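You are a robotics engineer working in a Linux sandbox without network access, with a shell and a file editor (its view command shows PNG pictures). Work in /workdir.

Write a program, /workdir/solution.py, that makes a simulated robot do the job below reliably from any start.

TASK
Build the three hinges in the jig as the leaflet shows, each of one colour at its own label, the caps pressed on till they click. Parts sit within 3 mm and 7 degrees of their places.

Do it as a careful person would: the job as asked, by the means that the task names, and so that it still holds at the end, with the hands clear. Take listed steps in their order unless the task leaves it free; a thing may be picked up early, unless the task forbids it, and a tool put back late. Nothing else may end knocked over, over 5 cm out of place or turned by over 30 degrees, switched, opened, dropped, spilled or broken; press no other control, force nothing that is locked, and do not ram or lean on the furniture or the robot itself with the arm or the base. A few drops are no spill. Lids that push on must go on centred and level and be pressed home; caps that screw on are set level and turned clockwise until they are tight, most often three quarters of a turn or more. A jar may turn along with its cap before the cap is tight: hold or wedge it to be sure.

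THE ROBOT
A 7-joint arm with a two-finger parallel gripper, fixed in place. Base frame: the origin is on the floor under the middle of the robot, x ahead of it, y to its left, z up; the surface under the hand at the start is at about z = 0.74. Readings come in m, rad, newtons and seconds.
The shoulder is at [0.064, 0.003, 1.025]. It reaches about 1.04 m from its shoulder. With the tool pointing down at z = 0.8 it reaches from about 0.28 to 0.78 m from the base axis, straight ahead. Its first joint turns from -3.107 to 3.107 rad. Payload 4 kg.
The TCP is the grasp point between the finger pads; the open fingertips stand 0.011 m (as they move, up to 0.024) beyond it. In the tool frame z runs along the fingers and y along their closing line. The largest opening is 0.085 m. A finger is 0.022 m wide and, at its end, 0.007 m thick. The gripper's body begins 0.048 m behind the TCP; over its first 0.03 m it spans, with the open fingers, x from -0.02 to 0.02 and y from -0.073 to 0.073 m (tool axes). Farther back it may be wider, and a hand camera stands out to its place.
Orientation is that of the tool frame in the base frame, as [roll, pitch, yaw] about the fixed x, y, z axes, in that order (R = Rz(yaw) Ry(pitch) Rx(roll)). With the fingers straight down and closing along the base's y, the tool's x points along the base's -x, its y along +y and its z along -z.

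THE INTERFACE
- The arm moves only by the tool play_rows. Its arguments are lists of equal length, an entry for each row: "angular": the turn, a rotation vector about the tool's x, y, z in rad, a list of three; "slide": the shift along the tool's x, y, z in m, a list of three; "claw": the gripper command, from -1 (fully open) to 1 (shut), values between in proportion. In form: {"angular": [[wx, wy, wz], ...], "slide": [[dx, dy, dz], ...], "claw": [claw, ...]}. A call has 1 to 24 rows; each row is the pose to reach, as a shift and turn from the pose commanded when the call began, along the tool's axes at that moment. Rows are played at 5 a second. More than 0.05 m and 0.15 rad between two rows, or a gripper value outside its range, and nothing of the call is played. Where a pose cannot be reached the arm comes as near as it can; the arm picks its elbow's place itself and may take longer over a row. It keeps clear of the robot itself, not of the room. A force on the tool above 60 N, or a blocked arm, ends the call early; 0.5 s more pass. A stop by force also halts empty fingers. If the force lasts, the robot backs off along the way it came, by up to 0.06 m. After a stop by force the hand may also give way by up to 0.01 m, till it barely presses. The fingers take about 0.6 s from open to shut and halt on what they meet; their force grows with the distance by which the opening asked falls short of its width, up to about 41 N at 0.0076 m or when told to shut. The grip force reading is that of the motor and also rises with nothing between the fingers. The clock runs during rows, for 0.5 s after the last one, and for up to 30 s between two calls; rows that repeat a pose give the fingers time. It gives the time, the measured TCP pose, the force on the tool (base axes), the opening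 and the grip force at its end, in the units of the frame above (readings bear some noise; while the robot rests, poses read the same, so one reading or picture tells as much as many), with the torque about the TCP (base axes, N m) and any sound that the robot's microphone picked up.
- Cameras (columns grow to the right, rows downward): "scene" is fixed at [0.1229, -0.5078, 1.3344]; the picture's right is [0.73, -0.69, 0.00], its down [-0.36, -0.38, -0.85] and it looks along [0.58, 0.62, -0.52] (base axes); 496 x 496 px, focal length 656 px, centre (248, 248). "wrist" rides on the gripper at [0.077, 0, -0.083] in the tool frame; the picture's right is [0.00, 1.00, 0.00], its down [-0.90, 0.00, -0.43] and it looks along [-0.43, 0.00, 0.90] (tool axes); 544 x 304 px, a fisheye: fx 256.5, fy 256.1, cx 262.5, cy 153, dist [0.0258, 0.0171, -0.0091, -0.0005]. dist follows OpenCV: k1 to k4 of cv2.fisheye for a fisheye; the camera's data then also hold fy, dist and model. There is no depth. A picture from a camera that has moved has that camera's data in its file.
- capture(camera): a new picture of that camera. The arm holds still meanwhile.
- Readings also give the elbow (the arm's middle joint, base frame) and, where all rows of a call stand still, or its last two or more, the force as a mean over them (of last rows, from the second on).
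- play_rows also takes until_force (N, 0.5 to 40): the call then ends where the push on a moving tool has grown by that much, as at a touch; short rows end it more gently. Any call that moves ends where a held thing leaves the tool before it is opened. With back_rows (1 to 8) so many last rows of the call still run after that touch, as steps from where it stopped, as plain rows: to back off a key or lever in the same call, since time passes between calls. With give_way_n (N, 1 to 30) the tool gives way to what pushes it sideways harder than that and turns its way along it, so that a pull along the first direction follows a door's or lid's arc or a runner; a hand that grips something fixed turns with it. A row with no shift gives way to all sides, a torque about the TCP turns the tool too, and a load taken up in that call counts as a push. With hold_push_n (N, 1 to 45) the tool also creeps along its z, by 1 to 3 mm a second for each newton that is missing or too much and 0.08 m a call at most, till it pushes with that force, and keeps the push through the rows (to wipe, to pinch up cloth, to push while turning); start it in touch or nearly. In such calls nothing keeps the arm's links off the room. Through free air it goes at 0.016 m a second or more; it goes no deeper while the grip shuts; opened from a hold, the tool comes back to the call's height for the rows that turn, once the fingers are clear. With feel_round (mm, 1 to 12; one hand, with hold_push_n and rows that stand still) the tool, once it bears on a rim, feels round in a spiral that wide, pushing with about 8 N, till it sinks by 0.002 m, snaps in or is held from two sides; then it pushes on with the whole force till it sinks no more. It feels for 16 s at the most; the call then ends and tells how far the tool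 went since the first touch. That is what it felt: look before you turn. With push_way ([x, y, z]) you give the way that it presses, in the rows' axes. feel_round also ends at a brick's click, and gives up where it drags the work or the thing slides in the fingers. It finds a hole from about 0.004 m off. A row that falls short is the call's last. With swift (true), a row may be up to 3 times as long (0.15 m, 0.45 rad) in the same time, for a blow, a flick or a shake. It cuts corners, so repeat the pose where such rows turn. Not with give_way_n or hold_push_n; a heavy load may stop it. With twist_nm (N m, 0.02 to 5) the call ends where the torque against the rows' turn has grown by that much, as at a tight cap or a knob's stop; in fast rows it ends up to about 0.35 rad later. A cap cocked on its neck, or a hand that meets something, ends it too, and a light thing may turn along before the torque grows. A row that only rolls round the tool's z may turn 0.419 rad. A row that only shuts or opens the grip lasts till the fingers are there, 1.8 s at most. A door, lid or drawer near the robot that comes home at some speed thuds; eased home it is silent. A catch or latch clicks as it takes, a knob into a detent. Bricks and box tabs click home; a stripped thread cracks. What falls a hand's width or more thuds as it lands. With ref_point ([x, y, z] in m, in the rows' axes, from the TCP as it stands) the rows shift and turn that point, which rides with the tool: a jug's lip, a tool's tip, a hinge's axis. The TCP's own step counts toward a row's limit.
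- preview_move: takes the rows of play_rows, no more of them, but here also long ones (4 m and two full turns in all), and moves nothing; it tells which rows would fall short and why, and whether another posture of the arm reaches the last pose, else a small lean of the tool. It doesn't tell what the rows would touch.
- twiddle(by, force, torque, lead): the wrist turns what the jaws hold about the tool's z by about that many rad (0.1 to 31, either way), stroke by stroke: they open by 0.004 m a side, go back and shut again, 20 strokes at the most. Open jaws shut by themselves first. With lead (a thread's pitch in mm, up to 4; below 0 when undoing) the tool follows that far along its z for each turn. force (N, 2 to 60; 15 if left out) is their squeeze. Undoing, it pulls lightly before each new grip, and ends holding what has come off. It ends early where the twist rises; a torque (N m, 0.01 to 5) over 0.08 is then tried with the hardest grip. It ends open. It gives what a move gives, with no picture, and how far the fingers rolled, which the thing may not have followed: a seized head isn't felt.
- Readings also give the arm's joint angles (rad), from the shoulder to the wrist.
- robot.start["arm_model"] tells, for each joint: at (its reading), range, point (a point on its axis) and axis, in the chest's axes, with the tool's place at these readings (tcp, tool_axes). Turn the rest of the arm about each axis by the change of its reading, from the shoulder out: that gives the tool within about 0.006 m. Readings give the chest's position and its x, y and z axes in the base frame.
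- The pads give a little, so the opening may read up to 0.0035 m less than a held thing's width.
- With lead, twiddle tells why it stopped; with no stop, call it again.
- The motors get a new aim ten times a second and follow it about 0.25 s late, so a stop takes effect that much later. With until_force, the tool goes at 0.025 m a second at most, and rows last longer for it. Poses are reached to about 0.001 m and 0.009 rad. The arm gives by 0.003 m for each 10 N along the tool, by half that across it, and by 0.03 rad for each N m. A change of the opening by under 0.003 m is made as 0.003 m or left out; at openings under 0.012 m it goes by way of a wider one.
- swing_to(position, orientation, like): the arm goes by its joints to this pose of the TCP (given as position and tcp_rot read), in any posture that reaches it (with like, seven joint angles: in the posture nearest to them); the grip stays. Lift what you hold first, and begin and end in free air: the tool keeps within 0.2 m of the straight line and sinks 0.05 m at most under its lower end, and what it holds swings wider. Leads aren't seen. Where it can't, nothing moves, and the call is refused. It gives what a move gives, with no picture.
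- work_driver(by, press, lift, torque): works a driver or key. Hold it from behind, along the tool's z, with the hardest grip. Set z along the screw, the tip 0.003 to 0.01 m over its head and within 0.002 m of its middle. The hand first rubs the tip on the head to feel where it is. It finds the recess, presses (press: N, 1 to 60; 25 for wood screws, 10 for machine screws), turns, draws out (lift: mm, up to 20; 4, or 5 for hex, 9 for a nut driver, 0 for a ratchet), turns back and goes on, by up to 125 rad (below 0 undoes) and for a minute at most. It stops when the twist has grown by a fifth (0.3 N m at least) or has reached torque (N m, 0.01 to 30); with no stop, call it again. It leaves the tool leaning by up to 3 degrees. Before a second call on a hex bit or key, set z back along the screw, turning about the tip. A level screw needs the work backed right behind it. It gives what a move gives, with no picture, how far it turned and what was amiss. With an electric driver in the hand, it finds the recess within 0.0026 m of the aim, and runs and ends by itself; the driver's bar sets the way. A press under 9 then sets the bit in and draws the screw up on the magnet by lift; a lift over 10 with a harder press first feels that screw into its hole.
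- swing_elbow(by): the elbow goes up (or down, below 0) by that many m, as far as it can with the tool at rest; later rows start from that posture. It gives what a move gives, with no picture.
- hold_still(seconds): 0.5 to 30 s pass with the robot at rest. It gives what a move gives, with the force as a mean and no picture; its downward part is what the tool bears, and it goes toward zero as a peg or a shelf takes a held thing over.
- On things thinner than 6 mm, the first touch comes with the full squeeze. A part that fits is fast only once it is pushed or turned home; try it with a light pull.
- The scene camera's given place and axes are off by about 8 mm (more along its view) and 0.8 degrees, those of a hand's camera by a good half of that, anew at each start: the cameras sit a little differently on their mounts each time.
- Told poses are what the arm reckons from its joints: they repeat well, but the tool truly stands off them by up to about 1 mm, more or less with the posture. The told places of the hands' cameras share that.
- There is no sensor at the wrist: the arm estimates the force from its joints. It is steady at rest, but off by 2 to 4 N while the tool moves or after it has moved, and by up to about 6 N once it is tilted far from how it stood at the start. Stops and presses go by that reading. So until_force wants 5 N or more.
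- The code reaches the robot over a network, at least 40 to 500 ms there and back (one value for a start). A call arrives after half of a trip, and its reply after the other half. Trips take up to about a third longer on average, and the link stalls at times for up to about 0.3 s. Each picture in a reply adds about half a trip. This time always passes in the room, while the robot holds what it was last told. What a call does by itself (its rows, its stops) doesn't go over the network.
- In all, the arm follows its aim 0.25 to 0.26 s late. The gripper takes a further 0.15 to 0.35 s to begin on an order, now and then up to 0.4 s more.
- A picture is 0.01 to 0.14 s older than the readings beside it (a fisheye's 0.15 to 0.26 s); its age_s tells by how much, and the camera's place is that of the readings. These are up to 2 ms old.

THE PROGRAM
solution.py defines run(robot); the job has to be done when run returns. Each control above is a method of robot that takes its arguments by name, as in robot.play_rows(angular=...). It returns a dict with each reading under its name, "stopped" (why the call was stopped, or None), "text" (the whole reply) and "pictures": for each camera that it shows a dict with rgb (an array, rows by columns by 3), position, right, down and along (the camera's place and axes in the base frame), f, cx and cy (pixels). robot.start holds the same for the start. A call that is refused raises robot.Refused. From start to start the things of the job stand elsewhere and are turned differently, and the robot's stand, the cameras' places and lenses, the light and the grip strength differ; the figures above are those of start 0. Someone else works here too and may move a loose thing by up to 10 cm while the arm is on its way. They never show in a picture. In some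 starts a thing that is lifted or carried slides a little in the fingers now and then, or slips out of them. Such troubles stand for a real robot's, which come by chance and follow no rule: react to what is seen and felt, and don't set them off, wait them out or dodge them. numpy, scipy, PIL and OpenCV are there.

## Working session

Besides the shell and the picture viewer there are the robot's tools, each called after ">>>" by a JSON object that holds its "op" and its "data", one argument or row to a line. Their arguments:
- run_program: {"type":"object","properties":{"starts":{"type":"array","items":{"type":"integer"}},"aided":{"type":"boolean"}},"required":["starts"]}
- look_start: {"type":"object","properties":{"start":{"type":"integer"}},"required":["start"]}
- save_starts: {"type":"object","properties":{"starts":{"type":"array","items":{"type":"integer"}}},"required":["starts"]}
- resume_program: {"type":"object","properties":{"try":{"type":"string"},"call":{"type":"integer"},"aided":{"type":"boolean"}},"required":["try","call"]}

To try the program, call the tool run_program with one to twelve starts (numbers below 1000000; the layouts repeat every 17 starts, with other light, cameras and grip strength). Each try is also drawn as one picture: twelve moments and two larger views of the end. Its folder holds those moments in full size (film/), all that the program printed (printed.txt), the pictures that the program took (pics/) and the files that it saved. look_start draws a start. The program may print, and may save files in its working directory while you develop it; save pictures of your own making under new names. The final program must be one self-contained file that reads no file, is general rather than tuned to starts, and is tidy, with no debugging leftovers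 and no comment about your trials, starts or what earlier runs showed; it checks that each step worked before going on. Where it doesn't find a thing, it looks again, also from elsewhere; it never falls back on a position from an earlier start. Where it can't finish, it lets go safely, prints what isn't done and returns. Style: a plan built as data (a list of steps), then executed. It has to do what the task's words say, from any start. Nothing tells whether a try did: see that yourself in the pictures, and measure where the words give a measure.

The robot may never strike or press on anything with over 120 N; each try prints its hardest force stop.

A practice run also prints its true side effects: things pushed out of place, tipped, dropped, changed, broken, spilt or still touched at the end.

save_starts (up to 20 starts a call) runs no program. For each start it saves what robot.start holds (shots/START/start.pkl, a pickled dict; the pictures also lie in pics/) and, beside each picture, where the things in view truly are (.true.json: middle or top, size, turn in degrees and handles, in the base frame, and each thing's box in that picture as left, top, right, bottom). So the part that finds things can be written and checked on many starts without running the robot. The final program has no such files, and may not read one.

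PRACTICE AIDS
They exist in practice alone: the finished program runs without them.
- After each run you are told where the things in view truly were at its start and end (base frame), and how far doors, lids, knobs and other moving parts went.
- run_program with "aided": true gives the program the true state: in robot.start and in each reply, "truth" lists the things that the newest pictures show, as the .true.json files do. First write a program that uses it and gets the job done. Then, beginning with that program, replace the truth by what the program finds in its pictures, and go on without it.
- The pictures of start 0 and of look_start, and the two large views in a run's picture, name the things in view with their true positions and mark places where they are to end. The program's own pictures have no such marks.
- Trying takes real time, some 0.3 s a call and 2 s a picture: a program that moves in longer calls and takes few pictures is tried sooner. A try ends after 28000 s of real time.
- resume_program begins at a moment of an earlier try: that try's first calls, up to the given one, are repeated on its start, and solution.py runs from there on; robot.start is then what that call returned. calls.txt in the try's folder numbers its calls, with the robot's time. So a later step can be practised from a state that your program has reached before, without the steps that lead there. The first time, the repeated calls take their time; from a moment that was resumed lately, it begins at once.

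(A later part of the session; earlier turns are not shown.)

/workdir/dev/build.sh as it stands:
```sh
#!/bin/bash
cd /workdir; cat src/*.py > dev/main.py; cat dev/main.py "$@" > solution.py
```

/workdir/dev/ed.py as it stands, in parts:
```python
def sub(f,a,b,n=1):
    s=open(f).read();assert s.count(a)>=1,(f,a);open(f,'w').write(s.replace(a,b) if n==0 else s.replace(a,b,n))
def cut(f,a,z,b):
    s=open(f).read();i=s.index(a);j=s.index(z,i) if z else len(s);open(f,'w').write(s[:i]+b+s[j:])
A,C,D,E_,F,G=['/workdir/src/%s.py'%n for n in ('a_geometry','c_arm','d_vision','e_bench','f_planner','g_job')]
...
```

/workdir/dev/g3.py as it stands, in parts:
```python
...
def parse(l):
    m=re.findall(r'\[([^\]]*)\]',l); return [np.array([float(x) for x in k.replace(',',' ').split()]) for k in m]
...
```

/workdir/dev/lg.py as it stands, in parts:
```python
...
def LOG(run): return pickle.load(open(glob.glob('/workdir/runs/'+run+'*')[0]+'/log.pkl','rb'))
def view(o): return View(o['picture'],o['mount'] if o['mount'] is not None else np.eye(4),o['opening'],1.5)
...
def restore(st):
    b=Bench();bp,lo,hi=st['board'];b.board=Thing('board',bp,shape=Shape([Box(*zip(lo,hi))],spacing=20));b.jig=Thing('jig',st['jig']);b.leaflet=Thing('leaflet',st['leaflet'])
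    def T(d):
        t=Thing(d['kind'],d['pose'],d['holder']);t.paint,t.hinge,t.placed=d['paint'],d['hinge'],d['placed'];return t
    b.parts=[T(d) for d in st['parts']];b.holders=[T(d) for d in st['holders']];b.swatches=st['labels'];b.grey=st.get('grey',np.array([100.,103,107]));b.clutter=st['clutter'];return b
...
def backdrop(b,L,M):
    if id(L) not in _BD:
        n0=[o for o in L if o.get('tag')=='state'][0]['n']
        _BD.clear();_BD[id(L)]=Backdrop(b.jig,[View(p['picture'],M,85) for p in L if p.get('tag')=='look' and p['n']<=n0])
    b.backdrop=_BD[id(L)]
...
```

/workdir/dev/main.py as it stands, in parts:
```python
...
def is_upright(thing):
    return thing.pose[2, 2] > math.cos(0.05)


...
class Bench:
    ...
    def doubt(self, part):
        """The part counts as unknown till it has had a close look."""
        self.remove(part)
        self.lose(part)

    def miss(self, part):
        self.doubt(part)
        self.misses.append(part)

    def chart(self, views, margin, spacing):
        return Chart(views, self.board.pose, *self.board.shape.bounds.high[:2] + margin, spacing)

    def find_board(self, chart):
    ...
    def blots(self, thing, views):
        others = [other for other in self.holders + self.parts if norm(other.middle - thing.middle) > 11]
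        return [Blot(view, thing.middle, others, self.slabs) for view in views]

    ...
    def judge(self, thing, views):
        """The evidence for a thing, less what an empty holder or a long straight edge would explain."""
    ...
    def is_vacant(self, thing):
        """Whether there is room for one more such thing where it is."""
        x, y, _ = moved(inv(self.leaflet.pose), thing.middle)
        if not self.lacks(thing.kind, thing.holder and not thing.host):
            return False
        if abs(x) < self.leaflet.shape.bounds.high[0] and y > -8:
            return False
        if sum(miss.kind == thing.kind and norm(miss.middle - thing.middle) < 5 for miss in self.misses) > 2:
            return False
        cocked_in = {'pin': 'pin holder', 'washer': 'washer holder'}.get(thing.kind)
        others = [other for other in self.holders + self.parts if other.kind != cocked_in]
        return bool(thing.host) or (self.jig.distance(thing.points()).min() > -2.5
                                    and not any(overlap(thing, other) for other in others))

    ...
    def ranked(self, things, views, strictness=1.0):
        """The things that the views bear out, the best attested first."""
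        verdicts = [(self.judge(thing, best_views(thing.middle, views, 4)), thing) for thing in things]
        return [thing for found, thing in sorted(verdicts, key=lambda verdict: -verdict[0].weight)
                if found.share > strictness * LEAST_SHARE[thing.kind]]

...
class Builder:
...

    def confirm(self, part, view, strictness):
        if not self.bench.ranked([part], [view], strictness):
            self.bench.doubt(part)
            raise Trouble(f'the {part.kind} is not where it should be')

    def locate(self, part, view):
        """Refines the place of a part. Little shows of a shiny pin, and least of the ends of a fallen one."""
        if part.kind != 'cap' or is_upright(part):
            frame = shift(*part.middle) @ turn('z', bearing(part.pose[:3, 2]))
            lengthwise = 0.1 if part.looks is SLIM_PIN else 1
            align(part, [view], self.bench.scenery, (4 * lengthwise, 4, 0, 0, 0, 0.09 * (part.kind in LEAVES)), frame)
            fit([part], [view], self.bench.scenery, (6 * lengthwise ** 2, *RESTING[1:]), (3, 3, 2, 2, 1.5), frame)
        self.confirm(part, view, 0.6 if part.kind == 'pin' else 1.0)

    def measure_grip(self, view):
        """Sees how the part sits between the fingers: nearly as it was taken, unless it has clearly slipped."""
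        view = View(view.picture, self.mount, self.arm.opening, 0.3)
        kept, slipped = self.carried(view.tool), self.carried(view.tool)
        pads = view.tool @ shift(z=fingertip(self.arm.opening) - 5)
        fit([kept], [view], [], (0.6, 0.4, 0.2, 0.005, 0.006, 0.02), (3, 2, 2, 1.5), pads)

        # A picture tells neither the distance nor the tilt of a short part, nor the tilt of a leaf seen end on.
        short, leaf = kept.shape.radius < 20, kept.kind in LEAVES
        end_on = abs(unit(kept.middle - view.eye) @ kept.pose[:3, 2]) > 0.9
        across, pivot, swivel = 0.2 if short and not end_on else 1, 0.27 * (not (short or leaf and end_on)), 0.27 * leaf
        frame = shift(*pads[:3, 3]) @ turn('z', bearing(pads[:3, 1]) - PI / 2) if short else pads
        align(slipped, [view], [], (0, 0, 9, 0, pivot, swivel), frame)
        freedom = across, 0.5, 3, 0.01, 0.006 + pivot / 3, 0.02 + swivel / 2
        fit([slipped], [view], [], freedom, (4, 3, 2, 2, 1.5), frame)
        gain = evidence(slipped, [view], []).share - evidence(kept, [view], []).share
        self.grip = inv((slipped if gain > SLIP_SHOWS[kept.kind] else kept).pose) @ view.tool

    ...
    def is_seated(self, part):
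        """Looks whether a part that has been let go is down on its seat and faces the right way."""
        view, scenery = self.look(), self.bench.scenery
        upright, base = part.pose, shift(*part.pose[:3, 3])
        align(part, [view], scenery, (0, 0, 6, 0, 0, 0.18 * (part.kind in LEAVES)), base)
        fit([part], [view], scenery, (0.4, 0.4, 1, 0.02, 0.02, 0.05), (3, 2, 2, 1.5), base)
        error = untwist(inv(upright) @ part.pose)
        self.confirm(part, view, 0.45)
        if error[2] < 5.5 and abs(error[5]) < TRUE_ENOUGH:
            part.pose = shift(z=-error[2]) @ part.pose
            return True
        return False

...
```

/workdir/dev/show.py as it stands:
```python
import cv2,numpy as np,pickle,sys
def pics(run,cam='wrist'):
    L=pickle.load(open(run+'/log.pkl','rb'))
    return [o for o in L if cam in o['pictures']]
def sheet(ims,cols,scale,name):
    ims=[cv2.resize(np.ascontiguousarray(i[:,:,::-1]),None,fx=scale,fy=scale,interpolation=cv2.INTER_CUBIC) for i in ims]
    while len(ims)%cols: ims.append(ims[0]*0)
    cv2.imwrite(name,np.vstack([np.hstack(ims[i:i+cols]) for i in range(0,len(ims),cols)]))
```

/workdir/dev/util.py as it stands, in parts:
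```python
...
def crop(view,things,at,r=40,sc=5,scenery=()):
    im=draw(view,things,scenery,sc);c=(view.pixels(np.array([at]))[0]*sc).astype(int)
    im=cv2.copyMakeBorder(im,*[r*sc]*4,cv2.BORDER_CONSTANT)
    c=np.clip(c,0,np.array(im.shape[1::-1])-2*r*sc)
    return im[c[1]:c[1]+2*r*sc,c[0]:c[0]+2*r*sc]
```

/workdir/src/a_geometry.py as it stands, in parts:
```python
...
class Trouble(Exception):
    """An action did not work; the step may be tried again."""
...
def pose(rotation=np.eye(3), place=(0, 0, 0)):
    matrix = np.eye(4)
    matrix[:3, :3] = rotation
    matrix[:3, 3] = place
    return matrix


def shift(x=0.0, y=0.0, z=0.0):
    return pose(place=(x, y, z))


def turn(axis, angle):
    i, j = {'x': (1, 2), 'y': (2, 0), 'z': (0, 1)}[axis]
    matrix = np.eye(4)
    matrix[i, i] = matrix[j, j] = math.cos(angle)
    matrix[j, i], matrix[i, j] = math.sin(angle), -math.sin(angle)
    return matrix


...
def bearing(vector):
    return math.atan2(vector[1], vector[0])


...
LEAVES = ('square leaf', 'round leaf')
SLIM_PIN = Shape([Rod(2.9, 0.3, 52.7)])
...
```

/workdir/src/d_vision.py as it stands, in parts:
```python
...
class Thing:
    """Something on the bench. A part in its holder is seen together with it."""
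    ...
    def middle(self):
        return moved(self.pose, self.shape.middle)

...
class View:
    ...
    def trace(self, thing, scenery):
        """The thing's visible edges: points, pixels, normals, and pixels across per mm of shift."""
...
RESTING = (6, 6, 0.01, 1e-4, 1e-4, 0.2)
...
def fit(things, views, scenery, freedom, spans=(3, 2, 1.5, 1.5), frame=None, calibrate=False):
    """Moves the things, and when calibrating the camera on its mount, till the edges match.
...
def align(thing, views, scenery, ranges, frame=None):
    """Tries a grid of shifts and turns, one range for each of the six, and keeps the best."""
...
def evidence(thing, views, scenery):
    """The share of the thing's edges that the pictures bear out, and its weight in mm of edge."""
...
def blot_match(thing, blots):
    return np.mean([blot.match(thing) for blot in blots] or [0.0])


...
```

>>> {"op": "run_program", "data": {
  "starts": [211,224,240,246,251,259],
  "aided": true
}}

```text
start 211: the program ran to its end; ended at 2876 s after 1291 calls; force stops 0; side effects: none; picture: runs/024_start211/film.png
truly, at the start (base frame, m): hinge jig middle [0.69, 0.03, 0.761], turned -90.0 degrees; square hinge leaf middle [0.656, 0.311, 0.768], turned 169.0 degrees; hinge pin middle [0.59, 0.19, 0.776], turned -90.0 degrees; bearing washer middle [0.59, 0.058, 0.761], turned -90.0 degrees; round hinge leaf middle [0.79, -0.243, 0.768], turned 35.0 degrees; square hinge leaf middle [0.499, 0.258, 0.746], turned -90.0 degrees; hinge pin middle [0.59, 0.148, 0.776], turned -90.0 degrees; bearing washer middle [0.59, 0.01, 0.761], turned -90.0 degrees; round hinge leaf middle [0.646, -0.314, 0.768], turned 172.0 degrees; square hinge leaf middle [0.79, 0.27, 0.768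], turned 0.0 degrees; hinge pin middle [0.59, 0.106, 0.776], turned -90.0 degrees; bearing washer middle [0.59, -0.038, 0.761], turned -90.0 degrees; round hinge leaf middle [0.556, -0.306, 0.768], turned -86.0 degrees; hinge cap middle [0.59, -0.129, 0.762], turned -90.0 degrees; hinge cap middle [0.585, -0.212, 0.759], turned -178.0 degrees; hinge cap middle [0.59, -0.086, 0.762], turned -90.0 degrees
truly, at the end (base frame, m): hinge jig middle [0.69, 0.03, 0.761], turned -90.0 degrees; square hinge leaf middle [0.696, 0.117, 0.778], turned -91.0 degrees; bearing washer middle [0.696, 0.035, 0.798], turned -90.0 degrees; round hinge leaf middle [0.697, 0.151, 0.819], turned 90.0 degrees; square hinge leaf middle [0.696, 0.017, 0.778], turned -90.0 degrees; bearing washer middle [0.696, -0.065, 0.798], turned -90.0 degrees; round hinge leaf middle [0.697, 0.05, 0.819], turned 90.0 degrees; square hinge leaf middle [0.696, -0.083, 0.778], turned -90.0 degrees; bearing washer middle [0.697, 0.135, 0.798], turned -57.0 degrees; round hinge leaf middle [0.697, -0.05, 0.819], turned 89.0 degrees; hinge cap middle [0.697, 0.135, 0.842], turned -37.0 degrees; hinge cap middle [0.697, 0.035, 0.842], turned -98.0 degrees; hinge cap middle [0.697, -0.065, 0.842], turned 20.0 degrees; hinge kit board middle [0.66, 0.03, 0.753], turned -90.0 degrees
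put the pin on hinge 2: the pin slipped out of the hand
put the washer on hinge 1: the washer slipped out of the hand
put the washer on hinge 2: the washer slipped out of the hand
put the round leaf on hinge 1: the round leaf slipped out of the hand
put the round leaf on hinge 2: the round leaf slipped out of the hand
put the round leaf on hinge 2: the fingers did not get hold of the round leaf
put the round leaf on hinge 2: the fingers did not get hold of the round leaf
put the cap on hinge 1: the cap slipped out of the hand
put the cap on hinge 3: the cap slipped out of the hand
The three hinges are built.

start 224: the program ran to its end; ended at 1644 s after 829 calls; force stops 0; side effects: none; picture: runs/024_start224/film.png
truly, at the start (base frame, m): hinge jig middle [0.69, -0.02, 0.761], turned -90.0 degrees; square hinge leaf middle [0.691, 0.305, 0.768], turned 136.0 degrees; hinge pin middle [0.59, 0.14, 0.776], turned -90.0 degrees; bearing washer middle [0.59, 0.008, 0.761], turned -90.0 degrees; round hinge leaf middle [0.769, -0.268, 0.768], turned -112.0 degrees; square hinge leaf middle [0.578, 0.217, 0.768], turned -98.0 degrees; hinge pin middle [0.59, 0.098, 0.776], turned -90.0 degrees; bearing washer middle [0.59, -0.04, 0.761], turned -90.0 degrees; round hinge leaf middle [0.655, -0.31, 0.768], turned 70.0 degrees; square hinge leaf middle [0.708, 0.21, 0.768], turned -129.0 degrees; hinge pin middle [0.59, 0.056, 0.776], turned -90.0 degrees; bearing washer middle [0.59, -0.088, 0.761], turned -90.0 degrees; round hinge leaf middle [0.587, -0.303, 0.768], turned -1.0 degrees; hinge cap middle [0.59, -0.179, 0.762], turned -90.0 degrees; hinge cap middle [0.59, -0.222, 0.762], turned -90.0 degrees; hinge cap middle [0.59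, -0.136, 0.762], turned -90.0 degrees
truly, at the end (base frame, m): hinge jig middle [0.69, -0.02, 0.761], turned -90.0 degrees; square hinge leaf middle [0.696, 0.067, 0.778], turned -91.0 degrees; bearing washer middle [0.696, -0.015, 0.798], turned -91.0 degrees; round hinge leaf middle [0.697, 0.1, 0.819], turned 89.0 degrees; square hinge leaf middle [0.696, -0.033, 0.778], turned -91.0 degrees; bearing washer middle [0.696, 0.085, 0.798], turned -76.0 degrees; round hinge leaf middle [0.697, 0.001, 0.819], turned 89.0 degrees; square hinge leaf middle [0.696, -0.133, 0.778], turned -90.0 degrees; bearing washer middle [0.696, -0.114, 0.798], turned -59.0 degrees; round hinge leaf middle [0.696, -0.099, 0.819], turned 90.0 degrees; hinge cap middle [0.697, 0.085, 0.842], turned -14.0 degrees; hinge cap middle [0.697, -0.015, 0.842], turned -60.0 degrees; hinge cap middle [0.696, -0.114, 0.842], turned -88.0 degrees; hinge kit board middle [0.66, -0.02, 0.753], turned -90.0 degrees
put the pin on hinge 2: the pin slipped out of the hand
put the pin on hinge 2: the pin slipped out of the hand
put the round leaf on hinge 1: the round leaf slipped out of the hand
put the round leaf on hinge 2: the round leaf slipped out of the hand
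The three hinges are built.

start 240: the program ran to its end; ended at 1854 s after 1010 calls; force stops 0; side effects: none; picture: runs/024_start240/film.png
truly, at the start (base frame, m): hinge jig middle [0.64, -0.02, 0.761], turned -90.0 degrees; square hinge leaf middle [0.566, 0.222, 0.768], turned -4.0 degrees; hinge pin middle [0.54, 0.14, 0.776], turned -90.0 degrees; bearing washer middle [0.54, 0.008, 0.761], turned -90.0 degrees; round hinge leaf middle [0.717, -0.335, 0.768], turned 178.0 degrees; square hinge leaf middle [0.501, 0.123, 0.768], turned 77.0 degrees; hinge pin middle [0.54, 0.098, 0.776], turned -90.0 degrees; bearing washer middle [0.54, -0.04, 0.761], turned -90.0 degrees; round hinge leaf middle [0.629, -0.246, 0.768], turned -92.0 degrees; square hinge leaf middle [0.662, 0.285, 0.768], turned -22.0 degrees; hinge pin middle [0.54, 0.056, 0.776], turned -90.0 degrees; bearing washer middle [0.54, -0.088, 0.761], turned -90.0 degrees; round hinge leaf middle [0.531, -0.314, 0.768], turned 47.0 degrees; hinge cap middle [0.54, -0.179, 0.762], turned -90.0 degrees; hinge cap middle [0.54, -0.222, 0.762], turned -90.0 degrees; hinge cap middle [0.54, -0.136, 0.762], turned -90.0 degrees
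truly, at the end (base frame, m): hinge jig middle [0.64, -0.02, 0.761], turned -90.0 degrees; square hinge leaf middle [0.646, 0.067, 0.778], turned -91.0 degrees; round hinge leaf middle [0.646, 0.1, 0.819], turned 90.0 degrees; square hinge leaf middle [0.646, -0.033, 0.778], turned -90.0 degrees; round hinge leaf middle [0.647, 0.0, 0.819], turned 89.0 degrees; square hinge leaf middle [0.646, -0.133, 0.778], turned -90.0 degrees; round hinge leaf middle [0.647, -0.1, 0.819], turned 89.0 degrees; hinge cap middle [0.646, 0.085, 0.842], turned -15.0 degrees; hinge cap middle [0.647, -0.015, 0.842], turned -81.0 degrees; hinge cap middle [0.647, -0.115, 0.842], turned -89.0 degrees; hinge kit board middle [0.61, -0.02, 0.753], turned -90.0 degrees; hinge leaflet middle [0.87, -0.034, 0.873], turned -90.0 degrees
put the pin on hinge 2: the pin slipped out of the hand
put the pin on hinge 3: the pin slipped out of the hand
put the washer on hinge 2: the washer slipped out of the hand
put the washer on hinge 2: the washer slipped out of the hand
put the round leaf on hinge 1: the round leaf slipped out of the hand
put the round leaf on hinge 1: the round leaf slipped out of the hand
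put the cap on hinge 2: the cap slipped out of the hand
The three hinges are built.

start 246: the program ran to its end; ended at 2370 s after 1147 calls; force stops 0; side effects: none; picture: runs/024_start246/film.png
truly, at the start (base frame, m): hinge jig middle [0.66, 0.05, 0.761], turned -95.0 degrees; square hinge leaf middle [0.697, 0.398, 0.768], turned -86.0 degrees; hinge pin middle [0.59, 0.24, 0.776], turned -90.0 degrees; bearing washer middle [0.59, 0.108, 0.761], turned -90.0 degrees; round hinge leaf middle [0.72, -0.166, 0.768], turned 26.0 degrees; square hinge leaf middle [0.548, 0.28, 0.768], turned -147.0 degrees; hinge pin middle [0.59, 0.198, 0.776], turned -90.0 degrees; bearing washer middle [0.59, 0.06, 0.761], turned -90.0 degrees; round hinge leaf middle [0.621, -0.192, 0.768], turned 93.0 degrees; square hinge leaf middle [0.797, 0.364, 0.768], turned -108.0 degrees; hinge pin middle [0.59, 0.156, 0.776], turned -90.0 degrees; bearing washer middle [0.59, 0.012, 0.761], turned -90.0 degrees; round hinge leaf middle [0.568, -0.182, 0.768], turned -126.0 degrees; hinge cap middle [0.59, -0.079, 0.762], turned -90.0 degrees; hinge cap middle [0.59, -0.122, 0.762], turned -90.0 degrees; hinge cap middle [0.59, -0.036, 0.762], turned -90.0 degrees
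truly, at the end (base frame, m): hinge jig middle [0.66, 0.05, 0.761], turned -95.0 degrees; square hinge leaf middle [0.673, 0.136, 0.778], turned -95.0 degrees; bearing washer middle [0.658, -0.046, 0.799], turned -113.0 degrees; round hinge leaf middle [0.676, 0.17, 0.819], turned 86.0 degrees; square hinge leaf middle [0.665, 0.036, 0.778], turned -95.0 degrees; bearing washer middle [0.666, 0.054, 0.798], turned -121.0 degrees; round hinge leaf middle [0.668, 0.07, 0.819], turned 85.0 degrees; square hinge leaf middle [0.657, -0.064, 0.778], turned -95.0 degrees; bearing washer middle [0.675, 0.154, 0.798], turned -127.0 degrees; round hinge leaf middle [0.66, -0.03, 0.819], turned 85.0 degrees; hinge cap middle [0.646, 0.077, 0.783], turned 168.0 degrees; hinge cap middle [0.591, -0.122, 0.762], turned -88.0 degrees; hinge cap middle [0.59, -0.036, 0.762], turned -90.0 degrees; hinge kit board middle [0.66, 0.08, 0.753], turned -90.0 degrees
put the pin on hinge 1: the pin slipped out of the hand
put the pin on hinge 2: the pin slipped out of the hand
put the washer on hinge 2: the washer slipped out of the hand
put the washer on hinge 2: the washer slipped out of the hand
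put the round leaf on hinge 2: the round leaf slipped out of the hand
put the round leaf on hinge 2: the round leaf slipped out of the hand
put the cap on hinge 1: the cap slipped out of the hand
put the cap on hinge 1: the cap slipped out of the hand
put the cap on hinge 1: the cap is not where it should be
put the cap on hinge 1: the cap is not where it should be
put the cap on hinge 1: the cap is not where it should be
put the cap on hinge 1: the cap is not where it should be
put the cap on hinge 1: the cap is not where it should be
put the cap on hinge 1: the cap is not where it should be
put the cap on hinge 1: the cap is not where it should be
put the cap on hinge 1: the cap is not where it should be
Not done: put the cap on hinge 1; put the cap on hinge 2; put the cap on hinge 3; take the hand away

start 251: the program ran to its end; ended at 2526 s after 1228 calls; force stops 0; side effects: none; picture: runs/024_start251/film.png
truly, at the start (base frame, m): hinge jig middle [0.69, -0.07, 0.761], turned -90.0 degrees; square hinge leaf middle [0.673, 0.204, 0.768], turned -28.0 degrees; hinge pin middle [0.59, 0.09, 0.776], turned -90.0 degrees; bearing washer middle [0.59, -0.042, 0.761], turned -90.0 degrees; round hinge leaf middle [0.785, -0.365, 0.768], turned 72.0 degrees; square hinge leaf middle [0.508, 0.159, 0.765], turned -178.0 degrees; hinge pin middle [0.59, 0.048, 0.776], turned -90.0 degrees; bearing washer middle [0.59, -0.09, 0.761], turned -90.0 degrees; round hinge leaf middle [0.708, -0.412, 0.768], turned 21.0 degrees; square hinge leaf middle [0.764, 0.221, 0.768], turned 130.0 degrees; hinge pin middle [0.59, 0.006, 0.776], turned -90.0 degrees; bearing washer middle [0.59, -0.138, 0.761], turned -90.0 degrees; round hinge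 leaf middle [0.563, -0.406, 0.768], turned -112.0 degrees; hinge cap middle [0.59, -0.229, 0.762], turned -90.0 degrees; hinge cap middle [0.59, -0.272, 0.762], turned -90.0 degrees; hinge cap middle [0.59, -0.186, 0.762], turned -90.0 degrees
truly, at the end (base frame, m): hinge jig middle [0.69, -0.07, 0.761], turned -90.0 degrees; square hinge leaf middle [0.696, 0.017, 0.778], turned -90.0 degrees; bearing washer middle [0.696, -0.165, 0.798], turned -106.0 degrees; round hinge leaf middle [0.697, 0.051, 0.819], turned 88.0 degrees; square hinge leaf middle [0.696, -0.083, 0.778], turned -90.0 degrees; bearing washer middle [0.697, 0.035, 0.798], turned -73.0 degrees; round hinge leaf middle [0.697, -0.049, 0.819], turned 89.0 degrees; square hinge leaf middle [0.696, -0.183, 0.778], turned -91.0 degrees; bearing washer middle [0.696, -0.065, 0.798], turned -66.0 degrees; round hinge leaf middle [0.696, -0.149, 0.819], turned 90.0 degrees; hinge cap middle [0.697, 0.035, 0.842], turned -30.0 degrees; hinge cap middle [0.696, -0.065, 0.842], turned 57.0 degrees; hinge cap middle [0.696, -0.165, 0.842], turned -90.0 degrees; hinge kit board middle [0.66, -0.07, 0.753], turned -90.0 degrees
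put the pin on hinge 2: the pin slipped out of the hand
put the pin on hinge 2: the pin slipped out of the hand
put the washer on hinge 2: the washer slipped out of the hand
put the washer on hinge 2: the washer slipped out of the hand
put the round leaf on hinge 1: the round leaf slipped out of the hand
put the round leaf on hinge 2: the round leaf slipped out of the hand
put the cap on hinge 2: the cap slipped out of the hand
put the cap on hinge 2: the cap slipped out of the hand
The three hinges are built.

start 259: the program ran to its end; ended at 3362 s after 1588 calls; force stops 0; side effects: none; picture: runs/024_start259/film.png
truly, at the start (base frame, m): hinge jig middle [0.369, -0.621, 0.761], turned -120.0 degrees; square hinge leaf middle [0.541, -0.356, 0.768], turned 164.0 degrees; hinge pin middle [0.446, -0.389, 0.776], turned -135.0 degrees; bearing washer middle [0.352, -0.482, 0.761], turned -135.0 degrees; round hinge leaf middle [0.305, -0.859, 0.746], turned -128.0 degrees; square hinge leaf middle [0.476, -0.31, 0.768], turned -3.0 degrees; hinge pin middle [0.416, -0.419, 0.776], turned -135.0 degrees; bearing washer middle [0.318, -0.516, 0.761], turned -135.0 degrees; round hinge leaf middle [0.14, -0.784, 0.768], turned -135.0 degrees; square hinge leaf middle [0.634, -0.377, 0.768], turned 133.0 degrees; hinge pin middle [0.386, -0.448, 0.776], turned -135.0 degrees; bearing washer middle [0.284, -0.55, 0.761], turned -135.0 degrees; round hinge leaf middle [0.098, -0.662, 0.768], turned 71.0 degrees; hinge cap middle [0.22, -0.614, 0.762], turned -135.0 degrees; hinge cap middle [0.179, -0.697, 0.759], turned -130.0 degrees; hinge cap middle [0.25, -0.584, 0.762], turned -135.0 degrees
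truly, at the end (base frame, m): hinge jig middle [0.369, -0.621, 0.761], turned -120.0 degrees; square hinge leaf middle [0.418, -0.549, 0.778], turned -120.0 degrees; bearing washer middle [0.377, -0.62, 0.798], turned -134.0 degrees; round hinge leaf middle [0.435, -0.52, 0.819], turned 60.0 degrees; square hinge leaf middle [0.368, -0.636, 0.778], turned -120.0 degrees; bearing washer middle [0.327, -0.706, 0.798], turned 167.0 degrees; round hinge leaf middle [0.385, -0.607, 0.819], turned 59.0 degrees; square hinge leaf middle [0.317, -0.721, 0.778], turned -121.0 degrees; bearing washer middle [0.428, -0.534, 0.798], turned -103.0 degrees; round hinge leaf middle [0.335, -0.693, 0.819], turned 60.0 degrees; hinge cap middle [0.427, -0.534, 0.842], turned -147.0 degrees; hinge cap middle [0.377, -0.62, 0.842], turned -133.0 degrees; hinge cap middle [0.327, -0.706, 0.842], turned -164.0 degrees; hinge kit board middle [0.382, -0.552, 0.753], turned -135.0 degrees
put the pin on hinge 1: the pin slipped out of the hand
put the pin on hinge 1: the pin slipped out of the hand
put the pin on hinge 1: the pin slipped out of the hand
put the pin on hinge 3: the pin slipped out of the hand
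put the pin on hinge 3: the pin slipped out of the hand
put the round leaf on hinge 3: the round leaf slipped out of the hand
put the round leaf on hinge 3: the round leaf slipped out of the hand
put the round leaf on hinge 3: the round leaf slipped out of the hand
put the cap on hinge 1: the cap slipped out of the hand
put the cap on hinge 1: the cap slipped out of the hand
The three hinges are built.
```

```bash
cd /workdir && grep -n "" runs/024_start246/trace.txt | sed -n '/===== cap 0/,$p' | cut -c1-190 | head -70; grep -h NUMERICAL runs/024_*/trace.txt
```

```text
198:[795] ===== cap 0
199:[795] plan c0.8 g0.7 w18 r595 p0 h60 -> r692 p0 h10 round leaf
200:[800] locate [-0.5   0.66  0.  ] e0.39 off [-0.8 -0.4  0.2] tilt 0/0
201:[806] picked w 17.8 grip change [-0.04 -0.   -0.23  0.    0.    0.  ]
202:[809] FORCED DROP cap [590. -78. 853.]
203:[809] TROUBLE in lower_into the cap slipped out of the hand
204:[809] TROUBLE in carry the cap slipped out of the hand
205:[809] TROUBLE in mount_part the cap slipped out of the hand
206:[811] ===== cap 0
207:[825] recognise [590. -77. 762.] 9s []
208:[857] search 0 known 14 hints [[564, -121, 759], [564, -117, 0], [828, 223, 0], [830, -77, 0], [780, -386, 749], [592, -105, 831], [611, -50, 831], [550, -84, 831], [628, -101, 831], [57
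209:[872] recognise [ 564. -121.  762.] 8s ['cap e0.51 off [ 0.1 -0.9 -0.2] tilt 94/94']
210:[872] FORCED PUSH
211:[881] pushed cap from [ 564. -121.  759.] to [ 554. -106.  759.] off [-10.2  13.7  -0.4] tilt 94/94
212:[894] recognise [ 554. -106.  762.] 12s ['cap e0.59 off [-0.4 -0.3 -0.2] tilt 94/94']
213:[894] plan c7.3 g0.8 w18 r560 p4 h26 -> r520 p12 h120 None
214:[898] locate [0. 0. 0.] e0.46 off [-0.3 -0.4 -0.3] tilt 94/94
215:[904] picked w 17.8 grip change [ 0.02 -0.    0.03  0.    0.    0.  ]
216:[907] in hand foot [ 0.   -0.16 -0.02] turn [-0.11  0.76 11.64] e0.29 off [-0.7 -0.2 -0.3] tilt 87/86
217:[907] host shift [0. 0. 0.] goal [458.49 245.16 767.39]
218:[912] lowered: foot off [-0.1   0.4   0.43] force [1.1 1.  2.7] w 17.8
219:[934] recognise [455. 250. 752.] 7s ['cap e0.34 off [-0.2 -1.1 -0.2] tilt 94/94']
220:[934] plan c3.6 g1.3 w18 r520 p61 h-62 -> r597 p-33 h-90 cap holder
221:[940] locate [0. 0. 0.] e0.24 off [-0.1 -1.  -0.1] tilt 94/94
222:[945]     touch [445.5 270.1 760.8]
223:[947] floor felt -0.0 at off [-0.15 -0.37  0.12]
224:[949] picked w 17.8 grip change [ 0.21  0.    0.13  0.   -0.   -0.  ]
225:[954] in hand foot [ 0.11 -0.29  0.01] turn [-0.16 -0.68  6.12] e0.23 off [ 0.  -0.8  0.5] tilt 1/0
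226:[954] host shift [ 0.53 -0.38  0.  ] goal [589.66 -94.82 780.77]
227:[959] lowered: foot off [0.32 0.58 0.71] force [0.  0.3 4.9] w 17.8
228:[961] plan c0.8 g0.7 w18 r594 p0 h60 -> r692 p0 h10 round leaf
229:[967] locate [0.09 0.07 0.  ] e0.39 off [-0.8 -0.5  0.2] tilt 0/0
230:[973] picked w 18.1 grip change [0.34 0.   0.08 0.   0.   0.  ]
231:[976] FORCED DROP cap [647.  78. 885.]
232:[976] TROUBLE in lower_into the cap slipped out of the hand
233:[976] TROUBLE in carry the cap slipped out of the hand
234:[976] TROUBLE in mount_part the cap slipped out of the hand
235:[978] ===== cap 0
236:[991] recognise [647.  78. 784.] 11s ['cap e0.45 off [-1.2 -0.3  0.2] tilt 0/0']
237:[991] plan c0.8 g0.8 w18 r646 p0 h-15 -> r688 p0 h10 round leaf
238:[996] TROUBLE in locate the cap is not where it should be
239:[996] TROUBLE in pick the cap is not where it should be
240:[996] TROUBLE in carry the cap is not where it should be
241:[996] TROUBLE in mount_part the cap is not where it should be
242:[998] ===== cap 0
243:[1013] recognise [649.  77. 784.] 11s ['cap e0.51 off [-0.9 -0.6  0.2] tilt 0/0']
244:[1013] plan c0.8 g0.8 w18 r646 p0 h-15 -> r688 p0 h10 round leaf
245:[1018] TROUBLE in locate the cap is not where it should be
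246:[1018] TROUBLE in pick the cap is not where it should be
247:[1018] TROUBLE in carry the cap is not where it should be
248:[1018] TROUBLE in mount_part the cap is not where it should be
249:[1020] ===== cap 0
250:[1034] recognise [647.  78. 784.] 11s ['cap e0.54 off [-0.8 -0.9  0.2] tilt 0/0']
251:[1034] plan c0.8 g0.7 w18 r647 p8 h-15 -> r689 p8 h10 round leaf
252:[1039] TROUBLE in locate the cap is not where it should be
253:[1039] TROUBLE in pick the cap is not where it should be
254:[1039] TROUBLE in carry the cap is not where it should be
255:[1039] TROUBLE in mount_part the cap is not where it should be
256:[1041] ===== cap 0
257:[1055] recognise [649.  77. 784.] 11s ['cap e0.27 off [-1.9 -1.2  0.2] tilt 0/0']
258:[1055] plan c0.8 g0.8 w18 r645 p0 h-15 -> r688 p0 h10 round leaf
259:[1060] TROUBLE in locate the cap is not where it should be
260:[1060] TROUBLE in pick the cap is not where it should be
261:[1060] TROUBLE in carry the cap is not where it should be
262:[1060] TROUBLE in mount_part the cap is not where it should be
263:[1062] ===== cap 0
264:[1075] recognise [649.  75. 784.] 19s ['cap e0.55 off [-1.  -0.8  0.2] tilt 0/0']
265:[1075] plan c0.8 g0.8 w18 r646 p0 h-15 -> r688 p0 h10 round leaf
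266:[1080] TROUBLE in locate the cap is not where it should be
267:[1080] TROUBLE in pick the cap is not where it should be
```

```bash
cd /workdir && cat dev/util.py | head -40; dev/py - <<'E'
from lg import *
L=LOG('024_start246')
rows=[]
for n in (996,1018,1039,1060):
    st=[o for o in L if o.get('tag')=='carry' and o['n']<=n][-1]
    b=restore(st['state']);backdrop(b,L,st['state']['mount'])
    part=b.parts[st['part']]
    v=view([o for o in L if o.get('tag')=='look' and o['n']==n][0])
    a=crop(v,[part],part.middle,50,4,b.scenery)
    print(part.middle.round(1),b.judge(part,[v]),evidence(part,[v],b.scenery),blot_match(part,b.blots(part,[v])))
    frame = shift(*part.middle) @ turn('z', bearing(part.pose[:3, 2]))
    align(part, [v], b.scenery, (4, 4, 0, 0, 0, 0), frame)
    fit([part], [v], b.scenery, RESTING, (3, 3, 2, 2, 1.5), frame)
    print(part.middle.round(1),b.judge(part,[v]),evidence(part,[v],b.scenery),blot_match(part,b.blots(part,[v])),[len(x.points) for x in b.blots(part,[v])])
    rows.append(np.vstack([a,crop(v,[],part.middle,50,4,b.scenery)]))
cv2.imwrite('/workdir/tmp/a.png',np.hstack(rows)[...,::-1])
E
```

```text
import sys,pickle,json,time,glob
sys.path.insert(0,'/workdir/dev')
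from main import *
import main
from show import sheet
np.set_printoptions(suppress=True,precision=2,linewidth=170)
def truth(k):
    T={}
    for c in ('scene','wrist'):
        for t in json.load(open('/workdir/shots/%d/pics/000_%s.true.json'%(k%17,c)))['things']:
            if 'centre' in t: T[(t['name'],tuple(t['centre']))]=t
    return list(T.values())
def draw(view,things,scenery=(),sc=3,col=(255,0,0)):
    im=cv2.resize(view.picture['rgb'],None,fx=sc,fy=sc,interpolation=cv2.INTER_CUBIC).copy()
    for t in things:
        P,uv,n,_=view.trace(t,scenery)
        for p in uv: cv2.circle(im,tuple(np.round((p+.5)*sc-.5).astype(int)),1 if sc>3 else 0,col,-1)
    return im
def crop(view,things,at,r=40,sc=5,scenery=()):
    im=draw(view,things,scenery,sc);c=(view.pixels(np.array([at]))[0]*sc).astype(int)
    im=cv2.copyMakeBorder(im,*[r*sc]*4,cv2.BORDER_CONSTANT)
    c=np.clip(c,0,np.array(im.shape[1::-1])-2*r*sc)
    return im[c[1]:c[1]+2*r*sc,c[0]:c[0]+2*r*sc]
[644.8  76.7 783.2] Evidence(share=np.float64(-0.701083131873052), weight=np.float64(-189.63761986276282)) Evidence(share=np.float64(-0.0010831318730521234), weight=np.float64(-5.637619862762828)) 0.0
[648.8  76.8 783.2] Evidence(share=np.float64(-0.3747947594955495), weight=np.float64(-181.94849781016322)) Evidence(share=np.float64(0.32520524050445043), weight=np.float64(2.0515021898367833)) 0.0 [396]
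[645.1  76.4 783.2] Evidence(share=np.float64(-0.5690538985635107), weight=np.float64(-186.2708744133695)) Evidence(share=np.float64(0.13094610143648924), weight=np.float64(-2.2708744133695244)) 0.0
[647.2  78.2 783.2] Evidence(share=np.float64(-0.37882604269139974), weight=np.float64(-181.7235859605565)) Evidence(share=np.float64(0.3211739573086002), weight=np.float64(2.2764140394435044)) 0.0 [488]
[645.2  76.1 783.2] Evidence(share=np.float64(0.19803242788467212), weight=np.float64(-61.92013720178312)) Evidence(share=np.float64(0.302479407187302), weight=np.float64(2.9692586587428713)) 0.59555302069737
[649.   76.5 783.2] Evidence(share=np.float64(0.15655479465646982), weight=np.float64(-52.90994580267788)) Evidence(share=np.float64(0.19777002784689318), weight=np.float64(-0.6668991645932045)) 0.6587847668095766 [761]
[644.1  75.8 783.2] Evidence(share=np.float64(-0.6295433545707718), weight=np.float64(-188.261985605267)) Evidence(share=np.float64(0.07045664542922818), weight=np.float64(-4.2619856052669975)) 0.0
[649.1  75.3 783.2] Evidence(share=np.float64(-0.39617460082818495), weight=np.float64(-182.49114281490733)) Evidence(share=np.float64(0.303825399171815), weight=np.float64(1.5088571850926702)) 0.0 [366]
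```

View /workdir/tmp/a.png

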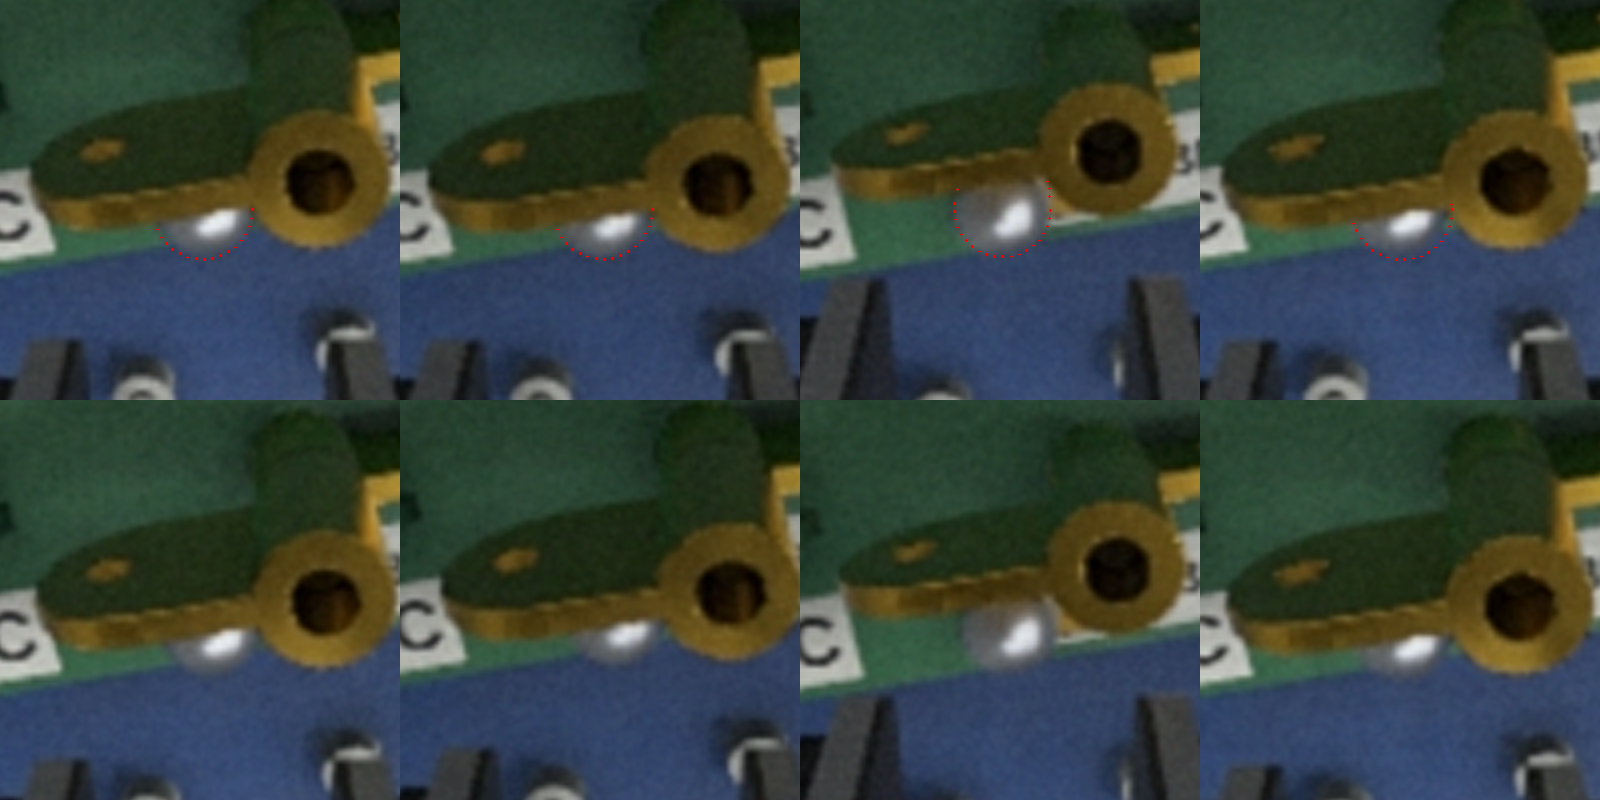

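```bash
cd /workdir && dev/py - <<'E'
from ed import *
cut(G,"    def confirm(self","    def measure_grip",'''    def locate(self, part, view):
        """Refines the place of a part, unless it is half hidden. Little shows of a shiny pin, least of its ends."""
        bench, expected = self.bench, part.pose
        if len(view.trace(part, bench.scenery)[0]) < 0.6 * len(view.trace(part, [])[0]):
            return
        if part.kind != 'cap' or is_upright(part):
            frame = shift(*part.middle) @ turn('z', bearing(part.pose[:3, 2]))
            lengthwise = 0.1 if part.looks is SLIM_PIN else 1
            align(part, [view], bench.scenery, (4 * lengthwise, 4, 0, 0, 0, 0.09 * (part.kind in LEAVES)), frame)
            fit([part], [view], bench.scenery, (6 * lengthwise ** 2, *RESTING[1:]), (3, 3, 2, 2, 1.5), frame)
        if not bench.ranked([part], [view], 0.6 if part.kind == 'pin' else 1.0):
            part.pose = expected
            if not bench.times_missed(part):    # close looks that have found it here again outweigh this one
                bench.miss(part)
                raise Trouble(f'the {part.kind} is not where it should be')

''')
sub(G,"""        self.confirm(part, view, 0.45)
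""","""        if not self.bench.ranked([part], [view], 0.45):
            self.bench.doubt(part)
            raise Trouble(f'the {part.kind} does not show on its seat')
""")
sub(E_,"""        self.misses.append(part)
""","""        self.misses.append(part)

    def times_missed(self, part):
        return sum(miss.kind == part.kind and norm(miss.middle - part.middle) < 5 for miss in self.misses)
""")
sub(E_,"""        if sum(miss.kind == thing.kind and norm(miss.middle - thing.middle) < 5 for miss in self.misses) > 2:
""","""        if self.times_missed(thing) > 2:
""")
E
grep -n "confirm" src/*.py dev/debug.py; grep -n "def middle" -A3 src/d_vision.py; bash dev/build.sh dev/debug.py; dev/py - <<'E'
from lg import *
import os
# how much of each part shows at the hover look, over past runs
R=[]
for run in sorted(os.listdir('/workdir/runs')):
    if run[:3] not in ('020','023','024'): continue
    L=LOG(run)
    for o in L:
        if o.get('tag')=='locate':
            v=view(o);k,P,h=o['part']
            sc=[Thing(a,b,c) for a,b,c in o['things']]
            me=min((t for t in sc if t.kind==k),key=lambda t:norm(t.pose[:3,3]-P[:3,3]))
            me.pose=o['prior']
            R.append((len(v.trace(me,sc)[0])/max(1,len(v.trace(me,[])[0])),run,o['n'],k,h))
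R.sort();print(len(R));[print('%.2f'%r[0],*r[1:]) for r in R[:14]]
E
```

```text
44:    def middle(self):
45-        return moved(self.pose, self.shape.middle)
46-
47-    def bare_holder(self):
492
0.35 024_start246 472 washer False
0.67 024_start246 437 washer False
0.75 023_start178 937 round leaf False
0.75 023_start178 771 washer False
0.76 023_start191 702 pin False
0.86 024_start259 1081 round leaf False
0.87 023_start178 1664 cap False
0.91 023_start178 1349 cap False
0.96 024_start251 347 pin False
0.97 023_start217 263 pin False
0.97 024_start251 377 pin False
0.99 023_start178 883 round leaf False
1.00 020_start100 70 square leaf False
1.00 020_start100 114 square leaf False
```

```bash
cd /workdir && bash dev/build.sh dev/debug.py dev/drops.py; cp -r src tmp/src_025; python3 -c "import ast;ast.parse(open('/workdir/solution.py').read())"
```

```text
(no output)
```

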